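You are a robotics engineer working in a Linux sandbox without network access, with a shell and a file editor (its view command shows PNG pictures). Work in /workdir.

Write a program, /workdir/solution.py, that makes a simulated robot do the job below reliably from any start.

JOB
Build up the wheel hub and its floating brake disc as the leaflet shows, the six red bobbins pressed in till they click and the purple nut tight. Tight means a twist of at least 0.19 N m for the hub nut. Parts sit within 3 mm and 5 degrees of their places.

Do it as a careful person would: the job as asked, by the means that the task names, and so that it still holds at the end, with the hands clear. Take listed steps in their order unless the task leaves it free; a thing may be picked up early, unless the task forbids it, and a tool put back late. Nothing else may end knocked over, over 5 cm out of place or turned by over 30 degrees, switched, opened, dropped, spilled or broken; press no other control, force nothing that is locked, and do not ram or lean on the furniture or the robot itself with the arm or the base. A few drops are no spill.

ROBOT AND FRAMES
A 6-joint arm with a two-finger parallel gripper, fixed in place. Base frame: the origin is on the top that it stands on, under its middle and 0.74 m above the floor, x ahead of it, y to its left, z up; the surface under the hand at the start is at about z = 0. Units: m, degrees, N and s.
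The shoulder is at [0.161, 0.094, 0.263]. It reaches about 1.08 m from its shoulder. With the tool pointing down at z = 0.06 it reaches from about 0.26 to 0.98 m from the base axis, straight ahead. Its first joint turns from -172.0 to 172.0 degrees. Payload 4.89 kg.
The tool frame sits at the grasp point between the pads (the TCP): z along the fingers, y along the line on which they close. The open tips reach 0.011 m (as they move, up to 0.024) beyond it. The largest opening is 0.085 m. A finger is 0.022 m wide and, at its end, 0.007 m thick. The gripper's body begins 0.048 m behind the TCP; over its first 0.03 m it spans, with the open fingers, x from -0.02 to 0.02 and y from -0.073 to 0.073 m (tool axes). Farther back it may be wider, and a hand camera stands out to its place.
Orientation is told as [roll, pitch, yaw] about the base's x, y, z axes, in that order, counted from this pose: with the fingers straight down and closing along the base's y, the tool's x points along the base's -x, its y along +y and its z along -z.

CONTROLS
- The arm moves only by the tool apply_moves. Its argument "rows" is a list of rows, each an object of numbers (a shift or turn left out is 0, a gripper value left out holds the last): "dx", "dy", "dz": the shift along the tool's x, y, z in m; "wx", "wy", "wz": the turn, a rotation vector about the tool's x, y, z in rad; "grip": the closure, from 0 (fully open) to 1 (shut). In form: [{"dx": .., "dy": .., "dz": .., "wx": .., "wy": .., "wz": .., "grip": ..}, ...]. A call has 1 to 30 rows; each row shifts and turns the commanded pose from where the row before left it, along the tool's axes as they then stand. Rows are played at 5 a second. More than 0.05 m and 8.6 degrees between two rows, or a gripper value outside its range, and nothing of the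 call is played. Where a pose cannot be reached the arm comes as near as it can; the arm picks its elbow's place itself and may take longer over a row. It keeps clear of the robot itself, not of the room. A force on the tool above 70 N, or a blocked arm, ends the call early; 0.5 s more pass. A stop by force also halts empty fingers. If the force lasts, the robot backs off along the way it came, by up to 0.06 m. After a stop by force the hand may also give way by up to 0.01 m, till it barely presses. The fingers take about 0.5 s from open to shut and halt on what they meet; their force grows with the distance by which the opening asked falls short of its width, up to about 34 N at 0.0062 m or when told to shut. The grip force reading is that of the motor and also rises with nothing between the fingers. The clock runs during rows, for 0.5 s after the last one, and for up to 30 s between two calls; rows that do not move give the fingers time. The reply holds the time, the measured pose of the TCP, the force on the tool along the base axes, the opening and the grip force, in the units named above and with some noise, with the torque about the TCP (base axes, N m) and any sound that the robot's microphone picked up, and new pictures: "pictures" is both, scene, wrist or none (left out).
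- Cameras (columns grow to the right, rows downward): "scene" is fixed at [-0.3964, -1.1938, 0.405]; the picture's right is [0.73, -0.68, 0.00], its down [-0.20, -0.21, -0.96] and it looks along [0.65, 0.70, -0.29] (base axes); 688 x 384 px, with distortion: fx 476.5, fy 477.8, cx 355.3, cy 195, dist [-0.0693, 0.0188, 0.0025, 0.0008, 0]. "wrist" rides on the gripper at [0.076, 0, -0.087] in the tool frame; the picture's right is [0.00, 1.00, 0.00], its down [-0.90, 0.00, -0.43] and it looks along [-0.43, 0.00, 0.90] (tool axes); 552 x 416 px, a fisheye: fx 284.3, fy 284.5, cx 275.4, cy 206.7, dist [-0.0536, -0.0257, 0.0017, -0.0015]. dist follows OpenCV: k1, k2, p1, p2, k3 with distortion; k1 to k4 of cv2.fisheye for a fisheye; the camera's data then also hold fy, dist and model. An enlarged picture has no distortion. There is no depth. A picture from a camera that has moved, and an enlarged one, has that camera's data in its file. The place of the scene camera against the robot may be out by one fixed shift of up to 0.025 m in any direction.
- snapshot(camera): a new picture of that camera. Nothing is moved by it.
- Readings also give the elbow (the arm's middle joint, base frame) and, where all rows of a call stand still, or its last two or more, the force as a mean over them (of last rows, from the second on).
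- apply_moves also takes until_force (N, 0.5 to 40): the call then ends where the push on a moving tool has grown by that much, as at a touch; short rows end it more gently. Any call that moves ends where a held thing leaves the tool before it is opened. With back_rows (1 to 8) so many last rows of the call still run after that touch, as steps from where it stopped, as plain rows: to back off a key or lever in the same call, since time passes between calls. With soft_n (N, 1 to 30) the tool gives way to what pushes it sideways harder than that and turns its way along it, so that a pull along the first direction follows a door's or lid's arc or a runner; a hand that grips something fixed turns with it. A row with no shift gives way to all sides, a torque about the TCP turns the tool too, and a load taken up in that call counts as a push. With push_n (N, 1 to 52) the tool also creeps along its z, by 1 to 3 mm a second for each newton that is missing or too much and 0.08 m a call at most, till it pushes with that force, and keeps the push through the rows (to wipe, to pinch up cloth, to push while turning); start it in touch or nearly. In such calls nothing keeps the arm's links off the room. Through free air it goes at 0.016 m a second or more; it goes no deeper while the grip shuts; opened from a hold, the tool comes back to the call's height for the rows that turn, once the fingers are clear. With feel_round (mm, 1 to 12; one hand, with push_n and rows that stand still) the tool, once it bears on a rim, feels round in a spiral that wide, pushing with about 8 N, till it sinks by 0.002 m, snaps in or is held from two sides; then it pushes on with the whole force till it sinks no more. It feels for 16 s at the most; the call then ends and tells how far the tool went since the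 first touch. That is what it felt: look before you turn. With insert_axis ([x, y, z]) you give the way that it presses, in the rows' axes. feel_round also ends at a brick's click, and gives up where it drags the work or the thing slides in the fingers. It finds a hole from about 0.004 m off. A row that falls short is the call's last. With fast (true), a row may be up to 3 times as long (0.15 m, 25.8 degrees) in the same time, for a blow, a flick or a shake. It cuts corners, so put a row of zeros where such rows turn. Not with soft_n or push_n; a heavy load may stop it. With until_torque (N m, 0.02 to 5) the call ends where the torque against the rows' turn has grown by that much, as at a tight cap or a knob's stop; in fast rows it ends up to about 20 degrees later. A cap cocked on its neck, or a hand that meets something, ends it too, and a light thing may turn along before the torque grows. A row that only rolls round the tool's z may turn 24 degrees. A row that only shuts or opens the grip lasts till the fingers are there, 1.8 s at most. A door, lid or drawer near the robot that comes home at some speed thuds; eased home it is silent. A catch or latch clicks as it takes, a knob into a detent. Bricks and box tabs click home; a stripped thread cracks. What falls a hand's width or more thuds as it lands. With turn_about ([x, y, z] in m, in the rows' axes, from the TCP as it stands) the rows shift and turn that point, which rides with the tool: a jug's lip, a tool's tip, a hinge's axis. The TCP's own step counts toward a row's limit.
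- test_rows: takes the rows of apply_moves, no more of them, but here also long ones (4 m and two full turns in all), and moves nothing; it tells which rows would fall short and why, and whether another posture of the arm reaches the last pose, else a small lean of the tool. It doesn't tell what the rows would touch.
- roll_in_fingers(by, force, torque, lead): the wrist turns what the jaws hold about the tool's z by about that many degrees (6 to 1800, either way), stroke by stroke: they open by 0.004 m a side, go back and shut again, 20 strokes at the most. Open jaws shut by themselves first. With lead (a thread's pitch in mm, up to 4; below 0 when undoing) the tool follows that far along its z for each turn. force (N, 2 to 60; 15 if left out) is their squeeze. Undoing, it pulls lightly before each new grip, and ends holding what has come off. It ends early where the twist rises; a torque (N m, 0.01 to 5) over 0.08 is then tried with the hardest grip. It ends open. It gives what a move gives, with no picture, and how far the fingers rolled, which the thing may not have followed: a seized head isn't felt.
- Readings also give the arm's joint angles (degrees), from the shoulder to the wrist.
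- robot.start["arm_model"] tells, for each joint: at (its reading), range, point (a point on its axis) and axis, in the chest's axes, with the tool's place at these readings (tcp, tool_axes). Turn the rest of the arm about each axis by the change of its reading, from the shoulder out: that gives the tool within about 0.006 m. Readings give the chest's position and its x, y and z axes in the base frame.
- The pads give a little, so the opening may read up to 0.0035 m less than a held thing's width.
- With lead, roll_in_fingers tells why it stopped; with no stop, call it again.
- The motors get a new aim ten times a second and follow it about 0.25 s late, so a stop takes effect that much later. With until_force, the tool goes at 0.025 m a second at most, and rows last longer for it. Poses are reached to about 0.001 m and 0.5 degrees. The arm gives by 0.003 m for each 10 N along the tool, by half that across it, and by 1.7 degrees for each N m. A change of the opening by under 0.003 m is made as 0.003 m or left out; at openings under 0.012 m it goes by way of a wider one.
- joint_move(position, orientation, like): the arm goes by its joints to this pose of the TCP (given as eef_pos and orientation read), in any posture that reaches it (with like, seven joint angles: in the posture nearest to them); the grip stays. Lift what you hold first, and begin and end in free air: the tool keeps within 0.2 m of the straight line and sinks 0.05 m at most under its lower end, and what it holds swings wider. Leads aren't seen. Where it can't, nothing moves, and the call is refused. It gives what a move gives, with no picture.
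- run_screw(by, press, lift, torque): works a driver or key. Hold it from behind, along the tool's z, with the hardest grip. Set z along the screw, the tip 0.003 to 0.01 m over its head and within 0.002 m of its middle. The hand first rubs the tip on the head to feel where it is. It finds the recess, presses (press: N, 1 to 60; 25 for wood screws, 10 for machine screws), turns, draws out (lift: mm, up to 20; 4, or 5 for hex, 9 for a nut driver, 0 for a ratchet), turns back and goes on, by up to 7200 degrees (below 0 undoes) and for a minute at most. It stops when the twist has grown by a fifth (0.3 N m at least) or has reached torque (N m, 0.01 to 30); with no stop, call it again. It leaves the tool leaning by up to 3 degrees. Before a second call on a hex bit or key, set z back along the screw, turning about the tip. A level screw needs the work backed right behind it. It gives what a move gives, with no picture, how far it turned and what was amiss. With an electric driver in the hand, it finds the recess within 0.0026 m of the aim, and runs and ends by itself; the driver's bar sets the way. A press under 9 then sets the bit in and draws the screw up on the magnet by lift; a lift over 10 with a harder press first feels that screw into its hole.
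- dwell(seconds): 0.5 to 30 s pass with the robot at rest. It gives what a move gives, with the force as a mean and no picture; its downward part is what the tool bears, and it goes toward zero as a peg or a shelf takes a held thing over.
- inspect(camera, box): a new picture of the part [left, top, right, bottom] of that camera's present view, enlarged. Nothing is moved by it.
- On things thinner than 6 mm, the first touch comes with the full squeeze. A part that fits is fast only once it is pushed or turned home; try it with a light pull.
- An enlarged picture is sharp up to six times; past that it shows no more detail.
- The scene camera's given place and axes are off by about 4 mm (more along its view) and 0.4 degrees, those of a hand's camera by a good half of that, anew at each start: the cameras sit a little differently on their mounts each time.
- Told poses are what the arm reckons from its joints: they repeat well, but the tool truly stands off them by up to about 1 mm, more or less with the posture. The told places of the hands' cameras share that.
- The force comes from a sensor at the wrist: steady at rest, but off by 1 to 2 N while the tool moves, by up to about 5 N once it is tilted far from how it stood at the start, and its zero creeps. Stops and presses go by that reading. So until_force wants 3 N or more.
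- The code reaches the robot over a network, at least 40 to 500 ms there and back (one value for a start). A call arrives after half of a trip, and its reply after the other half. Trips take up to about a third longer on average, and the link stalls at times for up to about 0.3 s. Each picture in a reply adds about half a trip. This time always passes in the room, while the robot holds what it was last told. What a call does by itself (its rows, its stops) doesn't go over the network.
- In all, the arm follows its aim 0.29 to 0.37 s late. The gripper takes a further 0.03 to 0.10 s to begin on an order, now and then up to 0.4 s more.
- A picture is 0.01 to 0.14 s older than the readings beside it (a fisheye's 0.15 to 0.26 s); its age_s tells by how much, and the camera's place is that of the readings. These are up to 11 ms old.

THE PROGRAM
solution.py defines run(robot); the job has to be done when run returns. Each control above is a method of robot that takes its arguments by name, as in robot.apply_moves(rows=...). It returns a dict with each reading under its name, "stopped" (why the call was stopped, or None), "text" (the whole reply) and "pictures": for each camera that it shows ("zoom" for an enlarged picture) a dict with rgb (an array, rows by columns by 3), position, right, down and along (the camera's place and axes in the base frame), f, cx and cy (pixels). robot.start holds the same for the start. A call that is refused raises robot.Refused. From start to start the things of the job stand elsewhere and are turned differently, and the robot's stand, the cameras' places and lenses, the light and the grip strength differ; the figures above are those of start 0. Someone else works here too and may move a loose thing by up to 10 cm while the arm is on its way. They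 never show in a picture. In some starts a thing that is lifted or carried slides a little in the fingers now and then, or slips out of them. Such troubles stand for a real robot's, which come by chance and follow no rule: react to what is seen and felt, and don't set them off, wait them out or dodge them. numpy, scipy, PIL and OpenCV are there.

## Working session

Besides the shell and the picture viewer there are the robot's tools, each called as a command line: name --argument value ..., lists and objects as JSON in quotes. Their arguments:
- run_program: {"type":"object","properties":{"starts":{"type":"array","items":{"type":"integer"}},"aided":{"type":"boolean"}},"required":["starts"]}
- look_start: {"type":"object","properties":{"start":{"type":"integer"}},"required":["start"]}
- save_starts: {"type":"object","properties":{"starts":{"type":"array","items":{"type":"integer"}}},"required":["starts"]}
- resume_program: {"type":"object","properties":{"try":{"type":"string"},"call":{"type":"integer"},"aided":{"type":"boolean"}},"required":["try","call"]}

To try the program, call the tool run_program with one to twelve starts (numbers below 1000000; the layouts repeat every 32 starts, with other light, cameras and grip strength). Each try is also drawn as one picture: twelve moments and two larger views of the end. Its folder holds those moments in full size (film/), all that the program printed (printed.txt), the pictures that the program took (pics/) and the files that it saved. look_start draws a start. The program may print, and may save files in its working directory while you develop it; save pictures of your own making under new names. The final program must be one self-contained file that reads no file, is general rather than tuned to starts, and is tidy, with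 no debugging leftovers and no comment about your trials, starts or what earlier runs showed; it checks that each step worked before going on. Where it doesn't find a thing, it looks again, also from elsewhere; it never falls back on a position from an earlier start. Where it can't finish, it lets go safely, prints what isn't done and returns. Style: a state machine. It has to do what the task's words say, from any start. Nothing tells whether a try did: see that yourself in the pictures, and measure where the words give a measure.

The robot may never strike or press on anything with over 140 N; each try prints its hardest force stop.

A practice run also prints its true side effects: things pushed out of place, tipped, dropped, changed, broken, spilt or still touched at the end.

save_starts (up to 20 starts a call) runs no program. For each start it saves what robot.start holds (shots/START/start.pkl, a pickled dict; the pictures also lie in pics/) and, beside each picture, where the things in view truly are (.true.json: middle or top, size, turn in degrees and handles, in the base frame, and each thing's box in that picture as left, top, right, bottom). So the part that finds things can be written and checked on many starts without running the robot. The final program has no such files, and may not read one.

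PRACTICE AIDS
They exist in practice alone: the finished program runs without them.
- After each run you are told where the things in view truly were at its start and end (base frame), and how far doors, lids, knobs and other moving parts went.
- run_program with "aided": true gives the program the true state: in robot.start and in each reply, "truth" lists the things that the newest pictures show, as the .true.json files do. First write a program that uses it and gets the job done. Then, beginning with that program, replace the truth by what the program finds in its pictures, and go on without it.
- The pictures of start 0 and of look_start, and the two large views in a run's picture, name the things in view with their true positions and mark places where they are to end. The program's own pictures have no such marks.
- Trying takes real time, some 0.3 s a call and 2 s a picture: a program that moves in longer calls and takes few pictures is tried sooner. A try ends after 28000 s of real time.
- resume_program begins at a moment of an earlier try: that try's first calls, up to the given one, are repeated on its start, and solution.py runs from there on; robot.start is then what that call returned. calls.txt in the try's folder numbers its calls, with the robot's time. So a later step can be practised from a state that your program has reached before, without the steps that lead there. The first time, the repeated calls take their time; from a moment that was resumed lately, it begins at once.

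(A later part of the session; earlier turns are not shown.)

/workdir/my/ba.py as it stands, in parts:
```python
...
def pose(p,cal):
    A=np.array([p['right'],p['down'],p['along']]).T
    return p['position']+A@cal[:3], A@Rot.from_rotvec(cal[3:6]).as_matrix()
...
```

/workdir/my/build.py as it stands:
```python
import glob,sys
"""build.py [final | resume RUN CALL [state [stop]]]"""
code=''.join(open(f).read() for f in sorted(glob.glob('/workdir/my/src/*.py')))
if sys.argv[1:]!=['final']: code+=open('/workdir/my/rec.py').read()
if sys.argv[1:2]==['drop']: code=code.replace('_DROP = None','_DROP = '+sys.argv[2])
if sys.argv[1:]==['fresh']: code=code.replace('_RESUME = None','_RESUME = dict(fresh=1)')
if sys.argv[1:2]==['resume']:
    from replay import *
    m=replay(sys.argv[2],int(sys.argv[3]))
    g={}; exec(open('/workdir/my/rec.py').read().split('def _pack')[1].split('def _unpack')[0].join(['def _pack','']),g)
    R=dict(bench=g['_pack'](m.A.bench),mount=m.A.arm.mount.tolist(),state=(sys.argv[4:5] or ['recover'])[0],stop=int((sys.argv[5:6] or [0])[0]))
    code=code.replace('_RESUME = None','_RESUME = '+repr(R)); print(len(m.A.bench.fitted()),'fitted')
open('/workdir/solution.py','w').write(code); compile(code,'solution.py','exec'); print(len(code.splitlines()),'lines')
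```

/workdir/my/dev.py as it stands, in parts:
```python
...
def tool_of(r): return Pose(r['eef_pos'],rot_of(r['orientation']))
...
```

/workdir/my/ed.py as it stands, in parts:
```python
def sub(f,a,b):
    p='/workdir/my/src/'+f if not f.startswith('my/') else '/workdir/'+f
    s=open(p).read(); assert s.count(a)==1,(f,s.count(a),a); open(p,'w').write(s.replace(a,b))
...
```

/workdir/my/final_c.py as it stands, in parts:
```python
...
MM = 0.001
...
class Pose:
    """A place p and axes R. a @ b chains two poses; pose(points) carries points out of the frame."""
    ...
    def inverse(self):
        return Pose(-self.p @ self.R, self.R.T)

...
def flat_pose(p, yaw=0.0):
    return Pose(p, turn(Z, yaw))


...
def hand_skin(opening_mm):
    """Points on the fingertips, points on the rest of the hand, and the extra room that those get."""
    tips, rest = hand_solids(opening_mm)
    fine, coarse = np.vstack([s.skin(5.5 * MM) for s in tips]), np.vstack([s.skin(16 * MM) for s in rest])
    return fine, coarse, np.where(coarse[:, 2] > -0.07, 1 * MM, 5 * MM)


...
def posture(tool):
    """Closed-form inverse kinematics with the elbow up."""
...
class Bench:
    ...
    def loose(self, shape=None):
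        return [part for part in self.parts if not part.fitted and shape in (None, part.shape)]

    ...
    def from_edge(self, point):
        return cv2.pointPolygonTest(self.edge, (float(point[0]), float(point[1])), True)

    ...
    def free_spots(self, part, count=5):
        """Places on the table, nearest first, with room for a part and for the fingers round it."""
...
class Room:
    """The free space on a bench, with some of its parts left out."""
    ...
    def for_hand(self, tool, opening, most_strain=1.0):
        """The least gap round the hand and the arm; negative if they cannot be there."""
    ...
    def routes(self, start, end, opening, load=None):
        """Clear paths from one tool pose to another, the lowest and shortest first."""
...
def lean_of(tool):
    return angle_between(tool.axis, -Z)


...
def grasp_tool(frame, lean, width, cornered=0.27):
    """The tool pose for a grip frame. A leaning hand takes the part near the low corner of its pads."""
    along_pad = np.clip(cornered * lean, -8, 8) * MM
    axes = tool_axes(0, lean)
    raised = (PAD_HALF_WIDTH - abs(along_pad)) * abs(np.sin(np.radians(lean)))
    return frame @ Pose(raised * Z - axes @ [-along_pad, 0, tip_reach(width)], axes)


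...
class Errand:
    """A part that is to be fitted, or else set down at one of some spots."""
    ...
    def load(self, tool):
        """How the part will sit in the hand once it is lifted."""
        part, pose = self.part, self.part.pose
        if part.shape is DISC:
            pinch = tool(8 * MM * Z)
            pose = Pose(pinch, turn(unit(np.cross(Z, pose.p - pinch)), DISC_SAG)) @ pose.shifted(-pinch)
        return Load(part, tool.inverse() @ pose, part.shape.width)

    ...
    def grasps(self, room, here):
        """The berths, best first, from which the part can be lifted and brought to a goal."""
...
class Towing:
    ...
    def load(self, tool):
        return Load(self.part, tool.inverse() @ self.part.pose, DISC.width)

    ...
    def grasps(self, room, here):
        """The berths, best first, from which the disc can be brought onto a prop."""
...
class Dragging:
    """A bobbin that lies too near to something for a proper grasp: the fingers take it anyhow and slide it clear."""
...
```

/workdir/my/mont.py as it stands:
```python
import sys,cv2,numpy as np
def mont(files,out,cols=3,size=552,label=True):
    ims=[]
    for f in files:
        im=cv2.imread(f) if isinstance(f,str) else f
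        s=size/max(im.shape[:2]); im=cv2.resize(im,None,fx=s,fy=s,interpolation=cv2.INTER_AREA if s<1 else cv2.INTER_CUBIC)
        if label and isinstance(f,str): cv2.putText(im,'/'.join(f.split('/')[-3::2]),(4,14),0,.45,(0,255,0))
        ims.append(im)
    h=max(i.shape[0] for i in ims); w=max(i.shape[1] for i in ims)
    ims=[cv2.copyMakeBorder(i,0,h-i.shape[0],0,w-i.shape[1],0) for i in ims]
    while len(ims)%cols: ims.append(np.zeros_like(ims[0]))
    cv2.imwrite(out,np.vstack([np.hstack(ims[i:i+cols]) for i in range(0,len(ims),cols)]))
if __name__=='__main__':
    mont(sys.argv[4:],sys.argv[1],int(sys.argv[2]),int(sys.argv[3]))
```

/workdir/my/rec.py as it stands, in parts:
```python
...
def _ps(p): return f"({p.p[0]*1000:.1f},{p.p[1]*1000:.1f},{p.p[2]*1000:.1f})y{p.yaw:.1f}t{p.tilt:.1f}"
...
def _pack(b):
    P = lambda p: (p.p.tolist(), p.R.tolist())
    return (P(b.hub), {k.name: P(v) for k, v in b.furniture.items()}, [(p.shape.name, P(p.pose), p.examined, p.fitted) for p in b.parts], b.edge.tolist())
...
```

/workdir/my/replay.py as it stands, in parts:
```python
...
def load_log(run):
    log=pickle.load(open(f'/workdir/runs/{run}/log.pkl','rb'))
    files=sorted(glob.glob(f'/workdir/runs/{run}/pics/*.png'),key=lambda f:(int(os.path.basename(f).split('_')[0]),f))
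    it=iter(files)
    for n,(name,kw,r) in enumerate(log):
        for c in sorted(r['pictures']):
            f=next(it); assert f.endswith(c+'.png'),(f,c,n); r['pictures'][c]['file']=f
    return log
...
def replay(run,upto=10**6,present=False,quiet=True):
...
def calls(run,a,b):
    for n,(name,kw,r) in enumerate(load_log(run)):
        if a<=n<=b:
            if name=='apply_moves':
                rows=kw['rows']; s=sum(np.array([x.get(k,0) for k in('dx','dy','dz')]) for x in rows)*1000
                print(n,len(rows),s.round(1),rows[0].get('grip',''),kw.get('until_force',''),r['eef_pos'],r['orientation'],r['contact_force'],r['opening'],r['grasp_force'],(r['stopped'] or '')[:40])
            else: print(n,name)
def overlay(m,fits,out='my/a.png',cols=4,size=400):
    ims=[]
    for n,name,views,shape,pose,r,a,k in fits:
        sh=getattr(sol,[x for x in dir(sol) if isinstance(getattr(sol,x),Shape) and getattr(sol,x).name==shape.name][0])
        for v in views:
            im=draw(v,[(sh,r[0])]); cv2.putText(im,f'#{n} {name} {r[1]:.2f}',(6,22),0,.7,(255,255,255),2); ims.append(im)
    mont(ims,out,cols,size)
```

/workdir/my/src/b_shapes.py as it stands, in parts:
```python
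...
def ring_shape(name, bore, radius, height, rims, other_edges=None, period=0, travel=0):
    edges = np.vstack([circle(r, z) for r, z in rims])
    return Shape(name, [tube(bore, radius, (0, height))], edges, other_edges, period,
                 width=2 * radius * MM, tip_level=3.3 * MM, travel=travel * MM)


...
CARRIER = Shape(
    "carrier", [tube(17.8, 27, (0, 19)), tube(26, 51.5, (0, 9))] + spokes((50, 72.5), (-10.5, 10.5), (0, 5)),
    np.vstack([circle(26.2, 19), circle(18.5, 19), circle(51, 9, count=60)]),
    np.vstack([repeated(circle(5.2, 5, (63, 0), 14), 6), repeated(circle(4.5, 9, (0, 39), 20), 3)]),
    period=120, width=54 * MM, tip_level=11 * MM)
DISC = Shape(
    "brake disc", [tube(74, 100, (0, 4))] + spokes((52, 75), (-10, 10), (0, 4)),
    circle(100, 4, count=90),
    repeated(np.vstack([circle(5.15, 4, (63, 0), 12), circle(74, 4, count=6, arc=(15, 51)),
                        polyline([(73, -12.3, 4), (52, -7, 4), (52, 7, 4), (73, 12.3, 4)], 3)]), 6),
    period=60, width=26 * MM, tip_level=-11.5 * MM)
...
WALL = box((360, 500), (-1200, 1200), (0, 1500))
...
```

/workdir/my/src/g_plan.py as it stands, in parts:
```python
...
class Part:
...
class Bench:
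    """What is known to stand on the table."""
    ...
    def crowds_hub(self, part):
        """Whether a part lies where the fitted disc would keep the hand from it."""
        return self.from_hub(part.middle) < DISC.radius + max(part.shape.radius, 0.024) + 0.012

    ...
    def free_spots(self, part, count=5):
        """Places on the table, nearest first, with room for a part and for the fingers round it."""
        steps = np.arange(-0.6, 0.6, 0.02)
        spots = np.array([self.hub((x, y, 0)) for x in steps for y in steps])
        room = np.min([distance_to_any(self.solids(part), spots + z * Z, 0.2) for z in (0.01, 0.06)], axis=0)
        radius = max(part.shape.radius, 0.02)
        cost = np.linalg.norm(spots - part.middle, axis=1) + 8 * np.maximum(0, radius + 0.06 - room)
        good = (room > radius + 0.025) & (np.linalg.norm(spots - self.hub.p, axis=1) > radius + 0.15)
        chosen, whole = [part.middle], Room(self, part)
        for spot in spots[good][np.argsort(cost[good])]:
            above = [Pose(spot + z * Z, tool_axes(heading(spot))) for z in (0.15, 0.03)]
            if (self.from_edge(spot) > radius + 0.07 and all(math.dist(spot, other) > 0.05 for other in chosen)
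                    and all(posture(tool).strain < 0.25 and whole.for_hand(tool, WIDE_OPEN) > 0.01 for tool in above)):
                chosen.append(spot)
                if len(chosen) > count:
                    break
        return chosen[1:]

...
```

View /workdir/runs/060_start357/film.png

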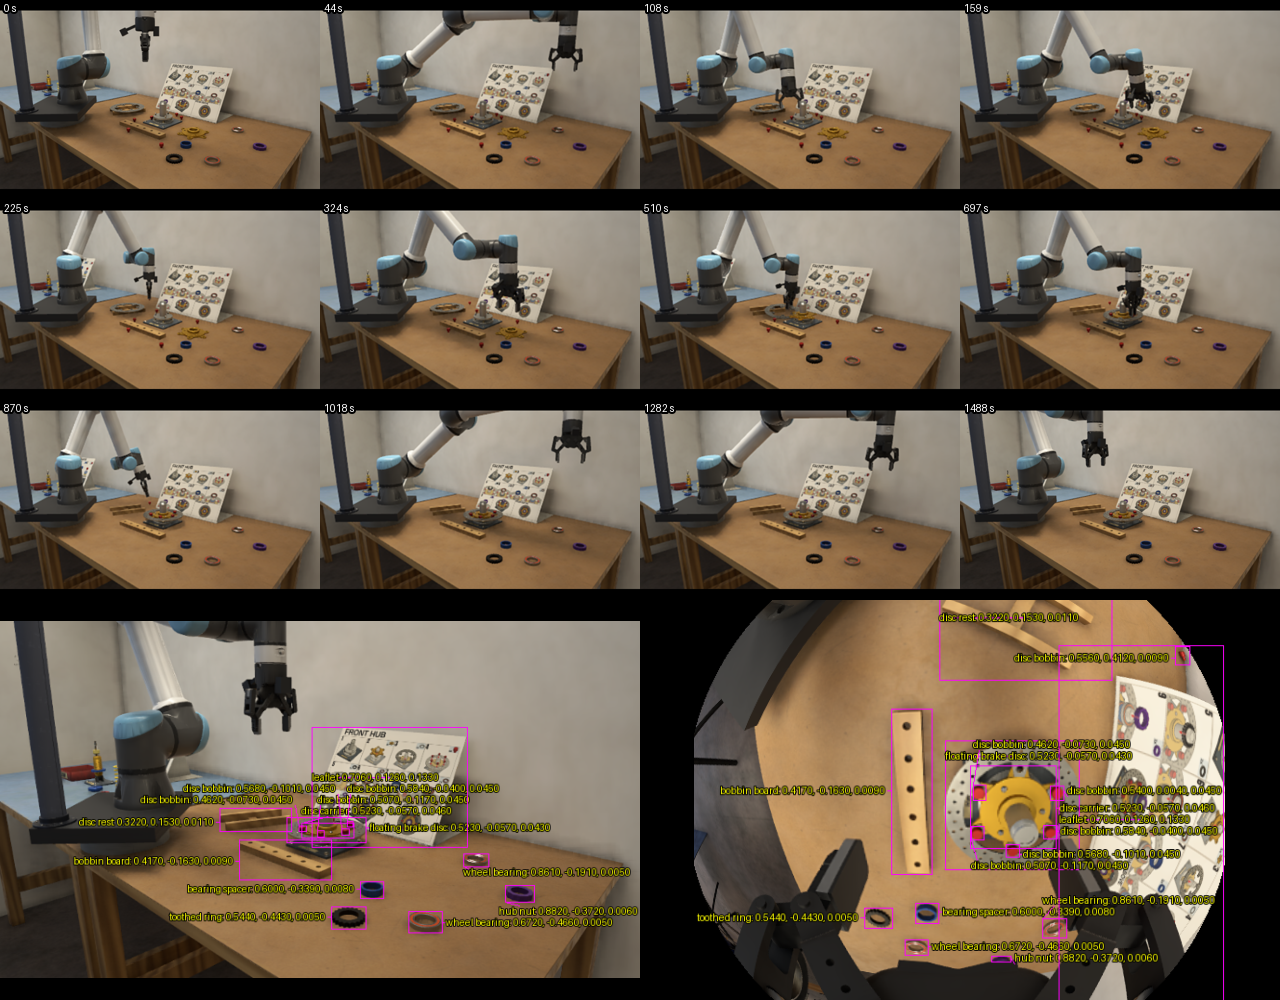

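```bash
cd /workdir; sed -n 60,80p runs/060_start357/dev.txt | cut -c1-190; echo ...; sed -n 148,185p runs/060_start357/dev.txt | cut -c1-150; sed -n 1,94p my/src/g_plan.py; sed -n 400,504p my/src/g_plan.py; sed -n 180,192p my/src/b_shapes.py
```

```text
#176 380s examine brake disc
   rec brak (322.0,152.6,22.1)y-1.6t0.1 d=[0.4,1.2,-0.1] a=0.1 s=0.99
#182 390s approach brake disc
   fit lean 0 yaw -62 open 40 cost 0
   ref brak (321.7,152.7,22.1)y-1.7t0.0 d=[-0.3,0.1,0.0] a=0.0 s=0.87
#191 407s carry brake disc
      #196 p=[0.4472, 0.1179, 0.1604] F=[0.3, -0.5, 2.2] M=[-0.67, 0.13, 0.02] stopped in row 6: the force on the tool changed by as much as was aske
Hitch in carry: the brake disc has turned in the fingers
#197 421s recover brake disc
      #198 p=[0.4479, 0.12, 0.1591] F=[0.1, 0.6, 1.8] M=[-0.64, 0.33, 0.03] stopped in row 6: the force on the tool changed by as much as was aske
#202 433s survey brake disc
#224 469s take_stock brake disc
   brak[413,96,22] bobb[503,-347,0] bobb[359,-181,0] bobb[693,-85,0] bobb[451,297,0] bobb[553,413,0] bobb[377,-41,0] toot[544,-443,0] bear[671,-466,0] bear[860,-191,0] spac[599,-340,0] nut[8
   leaflet (160.9,0.6,0.0)y-0.3t0.0 bobbin board (-149.7,0.9,0.0)y-0.0t0.0 disc rest (6.7,291.0,0.0)y65.2t0.0
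#224 469s examine brake disc
   rec brak (413.2,95.0,15.5)y-26.3t8.9 d=[0.3,-0.6,-6.7] a=8.9 s=0.99
#231 497s approach brake disc
   fit lean 9 yaw -26 open 40 cost 8
   ref brak (412.9,94.9,15.5)y-26.3t8.9 d=[-0.2,-0.1,0.0] a=0.0 s=0.79
#241 517s carry brake disc
   ref brak (522.2,-56.9,121.1)y14.7t1.3 d=[-0.7,0.6,1.1] a=1.0 s=0.93
...
#428 877s approach bobbin
   fit lean 0 yaw -75 open 31 cost 0
   ref bobb (451.3,295.9,-0.2)y0.7t0.0 d=[-0.3,-0.1,0.0] a=0.0 s=0.94
#436 893s carry bobbin
   ref bobb (538.7,2.8,66.2)y-0.2t0.2 d=[-0.8,-0.1,0.3] a=0.1 s=0.82
#439 899s lower bobbin
   ref bobb (538.3,2.9,52.2)y-0.2t0.1 d=[-0.2,0.0,0.1] a=0.2 s=0.85
   sight [-0.03  0.82  0.  ]
      #450 p=[0.5405, 0.0034, 0.0733] F=[0.7, 0.4, 0.2] M=[-0.07, 0.12, 0.0] stopped in row 13: the force on the tool changed by as much as was ask
   left at (539.0,3.8,36.5)y0.0t0.0 goal (539.0,3.0,36.5)y0.0t0.0
#452 921s press bobbin
      #456 p=[0.5386, 0.004, 0.0809] F=[0.7, 0.4, 0.8] M=[-0.05, 0.12, 0.01] stopped in row 12: the force on the tool changed by as much as was ask
      #459 p=[0.5387, 0.0041, 0.0792] F=[-5.1, 2.2, 24.3] M=[-0.02, 0.29, -0.06]  heard: snap
#460 935s examine bobbin
   rec bobb (565.5,409.0,9.0)y-17.5t90.1 d=[12.6,-3.9,8.8] a=90.1 s=0.86
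#469 955s approach bobbin
Hitch in approach: there is no way to take the bobbin
#469 955s recover bobbin
#470 966s survey bobbin
#490 1000s take_stock bobbin
   toot[545,-444,0] bear[861,-192,0] bear[672,-467,0] spac[600,-340,0] nut[882,-373,0]
   leaflet (164.7,-1.7,0.0)y-0.1t0.0 bobbin board (-150.2,-0.2,0.0)y-0.0t0.0 disc rest (5.6,290.8,0.0)y65.2t0.0
#490 1000s search bobbin
   rec bobb (565.3,409.0,9.0)y-17.7t90.1 d=[-0.3,-0.0,0.0] a=0.2 s=0.88
#499 1034s examine bobbin
   rec bobb (565.4,409.1,8.9)y-17.9t90.2 d=[0.2,0.2,-0.0] a=0.4 s=0.89
#505 1046s approach bobbin
Hitch in approach: there is no way to take the bobbin
#505 1046s recover bobbin
#506 1058s survey bobbin
#525 1090s take_stock bobbin
   bobb[565,409,9] toot[544,-442,0] bear[671,-465,0] bear[860,-191,0] spac[599,-339,0] nut[881,-372,0]
   leaflet (161.0,0.6,0.0)y-0.3t0.0 bobbin board (-149.6,0.9,0.0)y-0.0t0.0 disc rest (6.7,291.0,0.0)y65.2t0.0
#525 1090s examine bobbin
   rec bobb (565.4,409.1,9.0)y-17.6t90.1 d=[-0.0,-0.1,0.0] a=0.2 s=0.89
#534 1127s approach bobbin
Hitch in approach: there is no way to take the bobbin
#534 1127s recover bobbin
# ---------------------------------------------------------------------------------------------
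# What stands where, and planning round it
# ---------------------------------------------------------------------------------------------

LEAFLET_ORDER = [CARRIER, DISC] + [BOBBIN] * 6 + [TOOTHED_RING, BEARING, SPACER, BEARING, NUT]
HOVER = 0.04                # the hand takes its last look this far short of a grasp
LEAST_ROOM = 1.2 * MM       # between the hand and anything that it is not to touch
TRAVEL_ROOM = 14 * MM
TRAVEL_HEIGHT = 0.035       # of the lowest point that moves across the table
DISC_SAG = 3.7              # of the disc when it is held by its rim
TOWING_TILT = 14
DRAGGING_LEANS = (-45, -30, -15, 0, 15, 30, 45, 54, 62, 68)


@dataclass(eq=False)
class Part:
    shape: Shape
    pose: Pose
    examined: bool = False
    fitted: bool = False

    @property
    def solids(self):
        any_way_round = self.shape is BOBBIN and not self.examined
        return placed([tube(0, 14, (0, 30))] if any_way_round else self.shape.solids, self.pose)

    @property
    def middle(self):
        return self.pose(Z * self.shape.height / 2)


@dataclass
class Bench:
    """What is known to stand on the table."""
    hub: Pose
    furniture: dict = field(default_factory=dict)
    parts: list = field(default_factory=list)
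    blanks: list = field(default_factory=list)      # parts that a close look did not bear out
    edge: np.ndarray = None

    @property
    def level(self):
        return self.hub.p[2]

    @property
    def stack_top(self):
        """The place on the spindle up to which it is filled."""
        heights = [part.shape.height for part in self.fitted() if part.shape not in (DISC, BOBBIN)]
        return self.hub.p + Z * (36 * MM + sum(heights))

    @property
    def next_shape(self):
        return (LEAFLET_ORDER + [None])[len(self.fitted())]

    @property
    def screens(self):
        """The tall things that hide some of the table."""
        return STAND + placed(LEAFLET.solids, self.furniture[LEAFLET]) + placed(HUB.solids[:1], self.hub)

    def solids(self, *without):
        solids = STAND + placed(HUB.solids + STUDS.solids + [WALL], self.hub)
        for shape, pose in self.furniture.items():
            solids += placed(shape.solids, pose)
        return solids + [solid for part in self.parts if part not in without for solid in part.solids]

    def loose(self, shape=None):
        return [part for part in self.parts if not part.fitted and shape in (None, part.shape)]

    def fitted(self, shape=None):
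        return [part for part in self.parts if part.fitted and shape in (None, part.shape)]

    def from_hub(self, point):
        return level_distance(point, self.hub.p)

    def from_edge(self, point):
        return cv2.pointPolygonTest(self.edge, (float(point[0]), float(point[1])), True)

    def crowds_hub(self, part):
        """Whether a part lies where the fitted disc would keep the hand from it."""
        return self.from_hub(part.middle) < DISC.radius + max(part.shape.radius, 0.024) + 0.012

    def seats(self, shape):
        """The poses in which the next part of this kind can come to rest in its place."""
        if shape is CARRIER:
            return [self.hub.shifted(36 * MM * Z).spun(a) for a in (30, 150, 270)]
        if shape is DISC:
            carrier = self.fitted(CARRIER)[0].pose
            return [flat_pose(self.hub.p + 41 * MM * Z, carrier.yaw + a) for a in range(0, 360, 60)]
        if shape is BOBBIN:
            disc = self.fitted(DISC)[0].pose
            holes = [disc(HOLE_CIRCLE * bearing_to(a)) - 6 * MM * Z for a in range(0, 360, 60)]
            places = [hole for hole in holes if apart(hole, self.fitted(BOBBIN), 0.02)]
        else:
            places = [self.stack_top]
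            tool = grasp_tool(frame, lean, part.shape.width, cornered)
            stance = posture(tool)
            if stance.strain < 0.9:
                cost += abs(lean) * (0.2 if turning else 1) + 20 * stance.strain + 0.02 * abs(stance.yaw - here_yaw)
                options.append((cost, tool))

        def judged(cost, tool):
            load = self.load(tool)
            berth = room.berth(tool, part.shape.width, [-HOVER * tool.axis, HOVER * Z][:1 + (lean_of(tool) > 5)])
            placing = berth and next(self.placings(room, load, tool, 1), None)
            path = placing and self.way_out(room, load)
            return path and (cost + berth.cost + 200 * level_distance(path[0].p, path[-1].p), berth)

        return best_first(options, judged, 12)


@dataclass
class Towing:
    """A disc that lies too flat for a firm grasp: the very fingertips slide it up to a prop and tip it onto that."""
    part: Part
    width_play = 3.5 * MM

    def load(self, tool):
        return Load(self.part, tool.inverse() @ self.part.pose, DISC.width)

    def way_out(self, room, load):
        """The tool poses that bring the raised side over the disc rest or the bobbin board, or None."""
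        props = [solid for shape, pose in room.bench.furniture.items() if shape is not LEAFLET
                 for solid in placed(shape.solids, pose)]
        tool = load.tool_for(self.part.pose)
        outward = unit((tool.p - self.part.pose.p) * [1, 1, 0])
        rim = (load.tipped(tool, 3) @ load.grip)(DISC.skin)
        rim, raised = rim[(rim - self.part.pose.p) @ outward > 0.04], load.tipped(tool, TOWING_TILT)
        for tipped, a in itertools.product((0.025, 0.035, 0.06, 0.3), (0, -20, 20, -40, 40, -60, 60)):
            way = turn(Z, a) @ outward
            far = next((far for far in np.arange(0.01, 0.34, 0.005)
                        if distance_to_any(props, rim + far * way).min() < -6 * MM), None)
            if far:
                level = max(0, far - tipped) * way
                path = [tool.shifted(level), raised.shifted(level), raised.shifted(far * way)]
                if room.lets_through([tool] + path, load):
                    return path
        return None

    def grasps(self, room, here):
        """The berths, best first, from which the disc can be brought onto a prop."""
        def judged(cost, tool):
            berth = room.berth(tool, DISC.width, [HOVER * Z])
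            path = berth and self.way_out(room, self.load(tool))
            if not path:
                return None
            return cost + berth.cost + 100 * tool.distance_to(path[0]) + 900 * path[1].distance_to(path[2]), berth

        disc, here_yaw = self.part.pose, posture(here).yaw
        frames = rim_frames(disc, 1.1 * MM + max(0, room.level - disc.p[2]))
        tools = [grasp_tool(frame, 0, DISC.width) for frame in frames]
        options = [(20 * posture(tool).strain + 0.02 * abs(posture(tool).yaw - here_yaw), tool) for tool in tools]
        return best_first(options, judged, 12)


@dataclass
class Dragging:
    """A bobbin that lies too near to something for a proper grasp: the fingers take it anyhow and slide it clear."""
    part: Part
    width_play = 10 * MM

    def load(self, tool):
        grip = tool.inverse() @ self.part.pose
        return Load(self.part, grip, np.ptp(grip(BOBBIN.skin)[:, 1]))

    def way_out(self, room, load):
        """The tool pose, a short slide away, that leaves the most room round the bobbin, or None."""
        def room_after(slide):
            return distance_to_any(room.solids, self.part.middle + slide + [0 * Z, 0.03 * Z], 0.05).min()

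        tool = load.tool_for(self.part.pose)
        slides = [far * bearing_to(a) for far in (0.025, 0.04, 0.07) for a in range(0, 360, 30)]
        for slide in sorted(slides, key=lambda slide: 0.2 * np.linalg.norm(slide) - room_after(slide)):
            end = tool.shifted(slide)
            if (room_after(slide) > room_after(0 * Z) + 8 * MM and room.lets_through([tool, end], load)
                    and all(room.for_hand(end.shifted(z * Z), load.width + 8 * MM) > LEAST_ROOM for z in (0, HOVER))):
                return [end]
        return None

    def grasps(self, room, here):
        """The berths, best first, from which the bobbin can be slid clear."""
        def judged(cost, tool):
            load = self.load(tool)
            berth = room.berth(tool, load.width, [-HOVER * tool.axis, HOVER * Z][:1 + (lean_of(tool) > 5)])
            return berth and self.way_out(room, load) and (cost + berth.cost, berth)

        head, options, here_yaw = self.part.pose(BOBBIN_HEAD), [], posture(here).yaw
        for yaw, aside, lean in itertools.product(range(0, 360, 15), (0, -3, 3, -7, 7), DRAGGING_LEANS):
            frame = flat_pose(head, yaw)
            skin = (frame.inverse() @ self.part.pose)(BOBBIN.skin)
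            low, high = skin.min(0), skin.max(0)
            tool = grasp_tool(frame @ Pose((aside * MM, (low[1] + high[1]) / 2, low[2] + 2 * MM)), lean, BOBBIN.width)
            x, _, z = tool.inverse()(head)
            covered, stance = min(PAD_HALF_WIDTH - abs(x), tip_reach(BOBBIN.width) - z), posture(tool)
            if covered > 2 * MM and stance.strain < 0.9:
                cost = 0.3 * abs(lean) - 3 * covered / MM + 20 * stance.strain + 0.02 * abs(stance.yaw - here_yaw)
                options.append((cost, tool))
        return best_first(options, judged, 12)


BOARD = Shape("bobbin board", [box((-20, 20), (-135, 135), (0, 18))], None, rectangle((-20, 20), (-135, 135), 18, 20))
BOARD_PLACE, LEAFLET_PLACE = Pose(-0.15 * X), Pose(0.14 * X)       # roughly, in the hub jig's frame
DISC_REST = Shape("disc rest", [box((-53, -37), (-95, 95), (0, 22)), box((37, 53), (-95, 95), (0, 22)),
                                box((-37, 37), (-10, 10), (0, 14))], None,
                  repeated(rectangle((37, 53), (-95, 95), 22, 24), 2), period=180)
# The leaflet's origin is the middle of its lower edge.
LEAFLET = Shape(
    "leaflet",
    [box((0, 45), (-210, 210), (0, 306), Pose(R=turn(Y, 30))), box((60, 195), (-210, 210), (0, 110)),
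     box((120, 170), (-210, 210), (0, 230))], None,
    polyline([(153, -210, 265), (0, -210, 0), (0, 210, 0), (153, 210, 265), (153, -210, 265)], 30))
```

```bash
cd /workdir/my; grep -n "WALL" src/*.py | head; cat > t_357.py <<'E'
from replay import *
m=replay('060_start357',469)
A=m.A; b=A.bench; part=[p for p in b.loose() if p.shape.name=='bobbin'][0]
print(m._ps(b.hub.inverse()@part.pose), b.hub.inverse()(part.middle), b.from_edge(part.middle), m.WALL.low, m.WALL.high)
print(b.hub.inverse()(np.c_[b.edge[:,0],np.zeros(len(b.edge))]).round(2)[:,:2].tolist())
room=m.Room(b,part); here=A.arm.aim
import time
for name,e in (('park',m.Errand(part,b.free_spots(part))),('park2',m.Errand(part,b.free_spots(part),righting=False)),('drag',m.Dragging(part))):
    g=list(itertools.islice(e.grasps(room,here),6)); print(name,len(g),[(round(m.lean_of(x.tool)),round(x.tool.yaw),round(x.cost)) for x in g])
    for x in g: print('  routes',len(list(itertools.islice(room.routes(here,x.hover,x.opening),3))))
print(b.free_spots(part))
pickle.dump(m._pack(b),open('/tmp/b357.pkl','wb'))
for yaw in range(0,360,30):
    print(yaw,[ (lean,round(room.for_hand(t,0.031)*1000,1),round(m.posture(t).strain,1)) for lean in (0,20,40,60) for t in [m.grasp_tool(m.flat_pose(part.middle*[1,1,0]+0.003*Z,yaw),lean,0.017)]])
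E
python3 t_357.py 2>&1 | cut -c1-220
```

```text
src/b_shapes.py:179:WALL = box((360, 500), (-1200, 1200), (0, 1500))
src/g_plan.py:61:        solids = STAND + placed(HUB.solids + STUDS.solids + [WALL], self.hub)
src/g_plan.py:175:        self.wall = WALL.at(bench.hub)
End('end')
(360.4,298.7,8.8)y-62.7t90.1 [0.3558 0.3076 0.0087] 0.007075217487915845 [ 0.36 -1.2   0.  ] [0.5 1.2 1.5]
[[0.36, -0.57], [0.36, -0.57], [0.36, -0.56], [0.36, -0.55], [0.36, -0.32], [0.36, -0.31], [0.36, -0.31], [0.36, 0.29], [0.34, 0.57], [0.33, 0.59], [0.22, 0.59], [0.22, 0.59], [0.07, 0.59], [-0.21, 0.59], [-0.24, 0.59], 
park 0 []
park2 0 []
drag 0 []
[array([0.4938, 0.3388, 0.0002]), array([0.4512, 0.3811, 0.0002]), array([0.4087, 0.4234, 0.0002]), array([0.4514, 0.2962, 0.0002]), array([0.4089, 0.3386, 0.0002])]
0 [(0, np.float64(-60.3), 0), (20, np.float64(-118.4), 0), (40, np.float64(-101.4), 0), (60, np.float64(-122.2), 0)]
30 [(0, np.float64(-57.8), 0), (20, np.float64(-123.3), 0), (40, np.float64(-124.0), 0), (60, np.float64(-108.5), np.float64(0.9))]
60 [(0, np.float64(-57.8), 0), (20, np.float64(-123.2), 0), (40, np.float64(-126.0), 0), (60, np.float64(-97.2), np.float64(0.6))]
90 [(0, np.float64(-60.1), 0), (20, np.float64(-118.6), 0), (40, np.float64(-100.2), 0), (60, np.float64(-116.6), 0)]
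120 [(0, np.float64(-72.0), 0), (20, np.float64(-80.2), 0), (40, np.float64(-100.8), 0), (60, np.float64(-116.8), np.float64(0.4))]
150 [(0, np.float64(-72.0), 0), (20, np.float64(-64.1), 0), (40, np.float64(-55.8), 0), (60, np.float64(-48.4), np.float64(0.5))]
180 [(0, np.float64(-72.5), np.float64(0.3)), (20, np.float64(-55.0), np.float64(0.2)), (40, np.float64(-25.5), np.float64(0.2)), (60, np.float64(-18.1), np.float64(0.5))]
210 [(0, -1000.0, np.float64(1.3)), (20, -1000.0, np.float64(1.3)), (40, -1000.0, np.float64(1.3)), (60, -1000.0, np.float64(1.3))]
240 [(0, np.float64(-74.8), np.float64(0.1)), (20, np.float64(-62.9), 0), (40, np.float64(-17.6), 0), (60, np.float64(-14.3), np.float64(0.2))]
270 [(0, np.float64(-72.8), 0), (20, np.float64(-55.1), 0), (40, np.float64(-45.9), 0), (60, np.float64(-45.5), np.float64(0.6))]
300 [(0, np.float64(-72.0), 0), (20, np.float64(-63.9), 0), (40, np.float64(-82.9), 0), (60, np.float64(-77.4), np.float64(0.3))]
330 [(0, np.float64(-72.0), 0), (20, np.float64(-79.8), 0), (40, np.float64(-100.1), 0), (60, np.float64(-115.9), 0)]
```

```bash
cd /workdir/my; python3 - <<'E'
from replay import *
calls('060_start357',188,202)
L=load_log('060_start357')
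for n in range(190,201):
    r=L[n][2]; print(n,r.get('moment'),[l for l in r['text'].splitlines() if l.startswith('heard')])
print()
t=open('/workdir/runs/060_start358/dev.txt').read().splitlines(); i=[k for k,l in enumerate(t) if l.startswith('Hitch')][0]; print('\n'.join(x[:150] for x in t[i-4:i+9]))
E
grep -l "brake disc slipped\|brake disc has turned" ../runs/*/dev.txt ../runs/*/printed.txt | xargs -n1 dirname | sort -u | xargs -n1 basename | tr '\n' ' '
```

```text
188 3 [ 0.4 -1.   0.5]   [0.3985, 0.1941, 0.0339] [0.1, 0.0, -61.7] [0.2, -0.6, 0.2] 0.04 0.1 
189 1 [0 0 0] 1.0  [0.3984, 0.194, 0.0341] [0.1, 0.0, -61.8] [-0.2, -0.4, 0.3] 0.0239 36.2 
190 6 [ -0.6   0.6 -19.4]  11 [0.4007, 0.1945, 0.0536] [-3.6, 0.2, -61.9] [0.0, -0.1, -4.5] 0.0245 35.9 
191 5 [ -0.   -0.9 -15. ]  11 [0.3998, 0.1945, 0.0681] [-3.6, 0.0, -61.9] [-0.5, 0.0, -4.6] 0.0245 35.8 
192 test_rows
193 6 [ -0.   -4.6 -72.9]  11 [0.3999, 0.1949, 0.1416] [-3.6, 0.0, -61.9] [0.3, -0.1, -5.6] 0.0245 36.0 
194 3 [ -0.   -0.8 -13.5]  11 [0.3999, 0.1949, 0.1553] [-3.6, 0.0, -61.9] [-0.2, 0.7, -5.0] 0.0245 36.1 
195 6 [-28.3  -0.6   0. ]  11 [0.415, 0.1705, 0.1554] [-3.7, 0.1, -50.7] [-0.4, 0.0, -4.2] 0.0245 35.8 
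196 6 [-59.7 -19.9   1.3]  11 [0.4472, 0.1179, 0.1604] [-6.8, -0.4, -27.0] [0.3, -0.5, 2.2] 0.0148 35.3 stopped in row 6: the force on the tool 
197 dwell
198 18 [ 0.2  3.6 29.8]  11 [0.4479, 0.12, 0.1591] [-8.9, -0.4, -27.1] [0.1, 0.6, 1.8] 0.0137 35.8 stopped in row 6: the force on the tool 
199 1 [0 0 0] 0.6  [0.4478, 0.1204, 0.1587] [-8.9, -0.2, -27.1] [0.9, 1.9, -1.1] 0.0344 0.6 
200 6 [ -0.3  -6.2 -39.5]   [0.4473, 0.1183, 0.1973] [-7.0, -0.6, -27.1] [0.6, 0.1, -0.3] 0.034 0.0 
201 4 [ 0.2  1.5 -2. ]   [0.4481, 0.12, 0.1991] [-8.9, -0.2, -27.1] [0.9, 0.0, 0.0] 0.034 0.2 
202 18 [ -0.5 -10.8 -69.2]  15 [0.4473, 0.1202, 0.2689] [-8.9, -0.2, -27.1] [0.9, 0.5, -0.3] 0.034 0.0 
190 [0.19, -0.35, -0.03] []
191 [0.2, -0.44, -0.02] []
192 None []
193 [0.2, -0.31, -0.02] []
194 [0.09, -0.39, -0.02] []
195 [0.25, -0.36, -0.01] []
196 [-0.67, 0.13, 0.02] []
197 [-0.66, 0.13, 0.02] []
198 [-0.64, 0.33, 0.03] []
199 [-0.06, 0.06, 0.0] []
200 [-0.02, 0.09, -0.03] []

   fit lean 0 yaw -107 open 40 cost 0
   ref brak (288.8,-78.1,22.1)y13.4t0.0 d=[-0.1,0.1,0.0] a=0.0 s=0.82
#166 364s carry brake disc
      #168 p=[0.3726, -0.1033, 0.0866] F=[0.5, 0.3, 0.1] M=[-0.06, 0.08, 0.0] stopped in row 3: the held thing left the tool; the commanded pose is 
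Hitch in carry: the brake disc slipped out of the fingers
#169 368s recover brake disc
#170 372s survey brake disc
#192 411s take_stock brake disc
   brak[289,-79,22] bobb[328,-540,0] bobb[264,-484,0] bobb[410,-200,0] bobb[450,20,0] bobb[140,-562,0] bobb[258,-542,0] toot[62,-480,0] bear[484,-729,
   leaflet (133.5,90.8,0.0)y2.8t0.0 bobbin board (-150.2,0.3,0.0)y-0.1t0.0 disc rest (-41.5,282.5,0.0)y65.3t0.0
#192 411s examine brake disc
   rec brak (289.3,-79.1,22.0)y12.8t0.1 d=[0.4,-0.6,-0.1] a=0.1 s=1.00
#199 446s approach brake disc
018_start5 021_start6 021_start8 023_start26 026_start12 026_start22 031_start12 034_start12 039_start221 039_start222 039_start223 041_start320 041_start323 041_start326 043_start338 047_start323 047_start339 047_start341 060_start357 060_start358 
```

```bash
cd /workdir/my; python3 - <<'E'
from replay import *
for run,key,a,b in (('060_start356','did not get hold',8,9),('060_start360','did not get hold',7,22)):
    t=open(f'/workdir/runs/{run}/dev.txt').read().splitlines(); i=[k for k,l in enumerate(t) if key in l][0]; print('\n'.join(x[:130] for x in t[i-a:i+b] if 'leaflet' not in x)); print()
calls('060_start356',526,532)
E
```

```text
#507 964s press bobbin
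      #511 p=[0.2811, -0.5233, 0.0808] F=[0.0, 0.8, 0.3] M=[-0.1, 0.0, 0.04] stopped in row 13: the force on the tool changed by a
      #514 p=[0.2811, -0.5234, 0.0794] F=[-1.6, 7.5, 23.0] M=[0.15, 0.04, 0.04]  heard: snap
#515 976s examine toothed ring
   rec toot (41.2,-560.1,1.4)y3.3t0.2 d=[0.3,0.6,0.2] a=0.2 s=0.96
#523 991s approach toothed ring
   fit lean 10 yaw -207 open 72 cost 0
   ref toot (41.2,-560.1,1.4)y3.2t0.0 d=[0.0,0.1,0.0] a=0.0 s=0.98
Hitch in pick: the fingers did not get hold of the toothed ring
#531 1006s recover toothed ring
#532 1011s survey toothed ring
#552 1038s take_stock toothed ring
   toot[48,-557,1] bear[408,-865,1] bear[143,-712,1] spac[109,-841,1] nut[270,-914,1]
#552 1038s examine toothed ring
   rec toot (46.9,-558.5,1.3)y2.1t0.1 d=[-1.1,-1.2,0.1] a=0.1 s=0.96
#558 1064s approach toothed ring

      #274 p=[0.3295, -0.3746, 0.0802] F=[0.0, 0.2, 2.3] M=[-0.05, 0.01, 0.01] stopped in row 13: the force on the tool changed by
      #277 p=[0.3297, -0.3748, 0.0786] F=[-0.4, 4.7, 25.1] M=[0.21, -0.03, 0.04]  heard: snap
#278 560s examine bobbin
   rec bobb (122.2,-374.2,-0.4)y0.0t0.0 d=[1.7,0.4,-0.1] a=0.0 s=0.91
#285 573s approach bobbin
   fit lean 0 yaw -255 open 31 cost 0
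   ref bobb (122.2,-374.4,-0.4)y-0.0t0.0 d=[0.0,-0.2,0.0] a=0.0 s=0.90
Hitch in pick: the fingers did not get hold of the bobbin
#293 588s recover bobbin
#294 592s survey bobbin
#315 632s take_stock bobbin
   bobb[108,-579,0] bobb[130,-225,0] bobb[248,-649,0] bobb[118,-311,0] toot[265,-769,0] bear[433,-472,0] bear[374,-796,0] spac[218
#315 632s examine bobbin
   rec bobb (116.4,-296.1,8.6)y-43.0t85.7 d=[-2.1,14.5,8.9] a=85.7 s=0.53
#322 665s approach bobbin
   park lean 45 yaw -80 open 31 cost 0
   ref bobb (116.1,-295.5,8.6)y-44.3t85.7 d=[-0.2,0.7,0.0] a=1.3 s=0.48
Hitch in pick: the bobbin is no longer where it was
#327 677s recover bobbin
#328 682s survey bobbin
#349 717s take_stock bobbin
   bobb[250,-647,0] bobb[106,-575,0] bobb[128,-225,0] bobb[116,-296,9] toot[265,-766,0] bear[376,-793,0] bear[432,-470,0] spac[219
#349 717s examine bobbin
   rec bobb (116.2,-295.8,8.5)y-263.3t86.7 d=[-0.1,0.3,-0.1] a=1.2 s=0.54
#355 743s approach bobbin
   park lean 45 yaw -81 open 31 cost 0
   ref bobb (116.6,-296.1,8.5)y-266.1t86.7 d=[0.3,-0.2,0.0] a=2.8 s=0.63

526 19 [ -6.3 -12.2   6.9]   [0.0475, -0.5635, 0.065] [-0.1, -10.0, 153.0] [-0.4, 1.1, -0.2] 0.0729 0.1 
527 inspect
528 13 [ 0.5 -0.2 39.7]  5 [0.0414, -0.56, 0.0257] [-0.1, -10.0, 153.0] [-0.3, 0.9, -0.1] 0.0729 0.1 
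529 1 [0 0 0] 1.0  [0.0407, -0.5627, 0.0335] [0.9, -9.8, 153.3] [-1.9, -0.3, 17.7] 0.0092 40.4 
530 1 [0 0 0] 0.15  [0.0409, -0.5625, 0.0349] [1.0, -9.8, 153.2] [-0.1, 1.0, -0.1] 0.0729 0.1 
531 6 [ -0.5   0.2 -39.7]   [0.0475, -0.5635, 0.0651] [0.1, -10.1, 153.4] [-0.8, 0.9, -0.3] 0.0729 0.1 
532 18 [-12.2   0.  -68.9]  15 [0.0472, -0.5638, 0.1347] [0.1, -10.1, 153.4] [-0.1, 0.9, -0.3] 0.0729 0.1 
```

```bash
cd /workdir/my; cat > t_close2.py <<'E'
from dev import *
rows=[]
for d in sorted(glob.glob('/workdir/runs/0[3456]*/log.pkl')):
    L=pickle.load(open(d,'rb')); prev=None
    for n,(a,k,r) in enumerate(L):
        if a=='apply_moves' and len(k['rows'])==1 and k['rows'][0].get('grip')==1.0 and prev is not None and prev['opening']>0.062 and prev['eef_pos'][2]<0.03:
            t=tool_of(prev); w=round((prev['opening']-0.0148)/MM); tips=t(hand_skin(w)[0])
            rows.append((d.split('/')[-2],n,prev['opening']*1000,r['opening']*1000,tips[:,2].min()*1000,lean_of(t),r['contact_force'][2]-prev['contact_force'][2]))
        if 'eef_pos' in r and a=='apply_moves': prev=r
for name,lo,hi in (('toothed',71.5,74),('bearing',68.5,71.5)):
    R=[r for r in rows if lo<r[2]<hi]
    print(name,len(R))
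    for r in sorted(R,key=lambda r:-r[4])[:14]: print('  ',r[0],r[1],*np.round(r[2:],1))
    print('  missed',[(r[0],r[1],*np.round(r[2:],1).tolist()) for r in R if r[3]<50])
E
python3 t_close2.py
```

```text
toothed 88
   060_start361 537 73.0 57.6 4.6 0.2 2.4
   060_start356 529 72.9 9.2 4.6 10.0 17.8
   060_start359 614 72.9 56.7 4.2 0.2 0.6
   060_start352 448 71.8 56.6 4.1 19.9 0.5
   060_start352 469 72.6 57.8 4.0 0.2 -0.1
   038_start111 74 72.4 58.1 4.0 0.2 1.0
   060_start359 590 72.1 57.2 4.0 30.2 3.1
   060_start355 430 72.4 56.4 3.8 0.1 0.3
   060_start363 444 72.4 56.0 3.7 0.1 2.5
   060_start356 564 72.5 55.9 3.6 10.4 0.3
   051_start351 463 72.4 56.2 3.6 0.4 -0.5
   036_start21 429 72.5 57.5 3.6 10.0 0.7
   060_start361 107 73.0 57.3 3.6 0.2 -0.3
   035_start13 523 72.5 57.7 3.4 0.1 -0.6
  missed [('060_start356', 529, 72.9, 9.2, 4.6, 10.0, 17.8)]
bearing 145
   060_start356 655 69.2 53.3 5.6 10.1 1.0
   060_start356 594 69.2 54.8 5.0 0.2 0.3
   051_start351 553 69.1 54.7 4.6 10.1 -0.3
   060_start359 643 69.1 54.8 4.3 0.1 0.2
   060_start352 611 69.2 54.0 3.8 0.1 2.4
   037_start104 99 69.1 54.7 3.7 0.2 0.4
   051_start345 514 69.3 54.0 3.6 0.2 0.0
   060_start352 498 69.2 54.7 3.6 0.4 -0.2
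   060_start359 707 69.1 54.8 3.6 0.1 3.3
   037_start104 515 68.9 53.3 3.5 0.1 0.6
   037_start104 610 69.1 54.5 3.5 0.4 -0.2
   047_start323 848 69.1 54.7 3.4 0.2 -0.2
   041_start330 470 69.1 54.8 3.3 0.1 -0.2
   047_start323 885 69.1 53.3 3.3 0.1 0.6
  missed []
```

```bash
cd /workdir/my; python3 - <<'E'
from replay import *
calls('060_start360',286,294)
L=load_log('060_start360')
print([(n,[l for l in L[n][2]['text'].splitlines() if l.startswith('heard')]) for n in range(286,295)])
m=replay('060_start360',360)
overlay(m,[f for f in m.FITS if 285<=f[0]<=327],cols=4,size=300)
E
```

```text
286 test_rows
287 1 [0 0 0] 0.6375000000000001  [0.1244, -0.3894, 0.0741] [0.1, -16.7, 104.8] [-0.4, 0.1, 1.7] 0.0308 0.0 
288 8 [-16.1  -1.8   1.3]   [0.1223, -0.3734, 0.0757] [0.0, 0.0, 104.8] [-0.4, 0.1, 1.5] 0.0308 0.1 
289 inspect
290 13 [ 0.9  0.3 39.9]  5 [0.1217, -0.3746, 0.036] [0.0, -0.1, 104.8] [-0.7, 0.5, 1.6] 0.0308 0.0 
291 1 [0 0 0] 1.0  [0.1217, -0.3745, 0.036] [0.0, -0.1, 104.8] [-0.4, 0.3, 1.6] 0.0 23.8 
292 1 [0 0 0] 0.6375000000000001  [0.1217, -0.3745, 0.0359] [0.0, -0.1, 104.8] [-0.6, 0.6, 1.8] 0.0308 0.2 
293 6 [ -0.9  -0.3 -39.9]   [0.1227, -0.3737, 0.076] [0.0, -0.1, 104.8] [0.3, 0.8, 0.2] 0.0308 0.1 
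294 18 [  0.   0. -70.]  15 [0.1223, -0.3737, 0.1463] [0.0, -0.1, 104.8] [-1.0, 1.0, 1.1] 0.0308 0.1 
[(286, []), (287, []), (288, []), (289, []), (290, []), (291, []), (292, []), (293, []), (294, [])]End('end')
```

View /workdir/my/a.png

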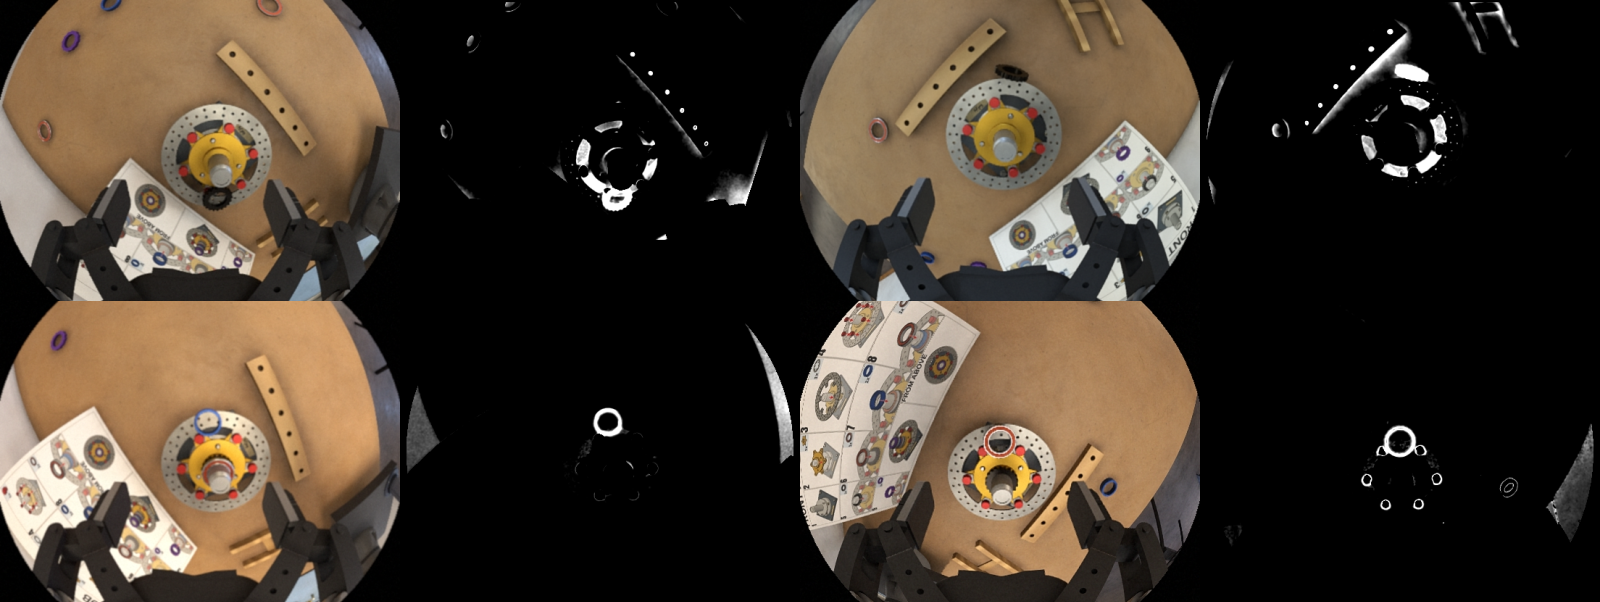

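```bash
cd /workdir/my; cat > e36.py <<'E'
from ed import *
sub('b_shapes.py', 'tip_level=3.3 * MM', 'tip_level=0.3 * height * MM')
sub('g_plan.py', '''        """Places on the table, nearest first, with room for a part and for the fingers round it."""
''', '''        """Places on the table, best first, with room for a part and the fingers, and out of the heavy parts' way."""
''')
sub('g_plan.py', '''        good = (room > radius + 0.025)''', '''        for heavy in self.loose():
            if heavy.shape in (CARRIER, DISC) and heavy is not part:
                from_way = np.linalg.norm(spots[:, None] - np.linspace(heavy.pose.p, self.hub.p, 10), axis=2).min(1)
                cost += 3 * np.maximum(0, heavy.shape.radius + radius + 0.03 - from_way)
        good = (room > radius + 0.025)''')
E
python3 e36.py; cat > t_spots.py <<'E'
from replay import *
import glob,os
for d in sorted(glob.glob('/workdir/runs/060_*')):
    run=os.path.basename(d); n=int([l for l in open(d+'/dev.txt') if 'examine' in l][0].split()[0][1:])
    m=replay(run,n); b=m.A.bench; inv=b.hub.inverse()
    S={v.name:v for v in vars(sol).values() if isinstance(v,Shape)}; P=lambda p:Pose(p.p,p.R)
    nb=Bench(P(b.hub),{S[k.name]:P(v) for k,v in b.furniture.items()},[Part(S[p.shape.name],P(p.pose),p.examined) for p in b.parts],edge=b.edge)
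    out=[]
    for p,q in zip(b.parts,nb.parts):
        if p.shape.name not in('carrier','brake disc') and b.crowds_hub(p):
            f=lambda s:(inv(s)[:2]*100).round().astype(int).tolist()
            out.append(f"{f(p.middle)}:{f(b.free_spots(p)[0])}->{f(nb.free_spots(q)[0])}".replace(', ',','))
    print(run[-3:],*out)
E
python3 t_spots.py 2>/dev/null; cd ..; python3 my/build.py; python3 my/lint.py
```

```text
352 [-10,-5]:[0,-30]->[0,-30] [10,-2]:[6,-30]->[6,-30]
353 [-4,10]:[-26,0]->[-26,0] [-5,5]:[-26,0]->[-26,0]
354 [11,-2]:[8,16]->[-8,-22] [-1,12]:[6,16]->[16,30] [-3,-12]:[-6,-18]->[-8,-20]
355 [2,10]:[18,30]->[18,30] [7,1]:[18,30]->[18,30]
356 [13,2]:[8,16]->[18,30] [-6,11]:[8,16]->[18,30]
357 [12,1]:[10,14]->[20,30] [10,-4]:[10,-14]->[2,-34] [-2,6]:[-26,-6]->[-26,-6]
358 [0,12]:[12,38]->[12,38] [7,3]:[26,-22]->[26,-22] [-4,-5]:[-12,-28]->[-12,-28]
359 [-4,11]:[8,16]->[16,30] [11,6]:[16,30]->[16,30]
360 [-5,-11]:[-8,-34]->[-8,-34] [-6,-7]:[8,16]->[-8,-34] [2,-12]:[-8,-34]->[-8,-34]
361 [12,-1]:[16,24]->[16,24] [5,5]:[16,24]->[16,24] [-4,13]:[18,26]->[18,26]
362
363 [5,-5]:[-26,-4]->[-26,-4] [-6,4]:[-26,4]->[-26,4]
2265 lines
2139 lines; >100:212 >110:80 >120:0 >130:0
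```

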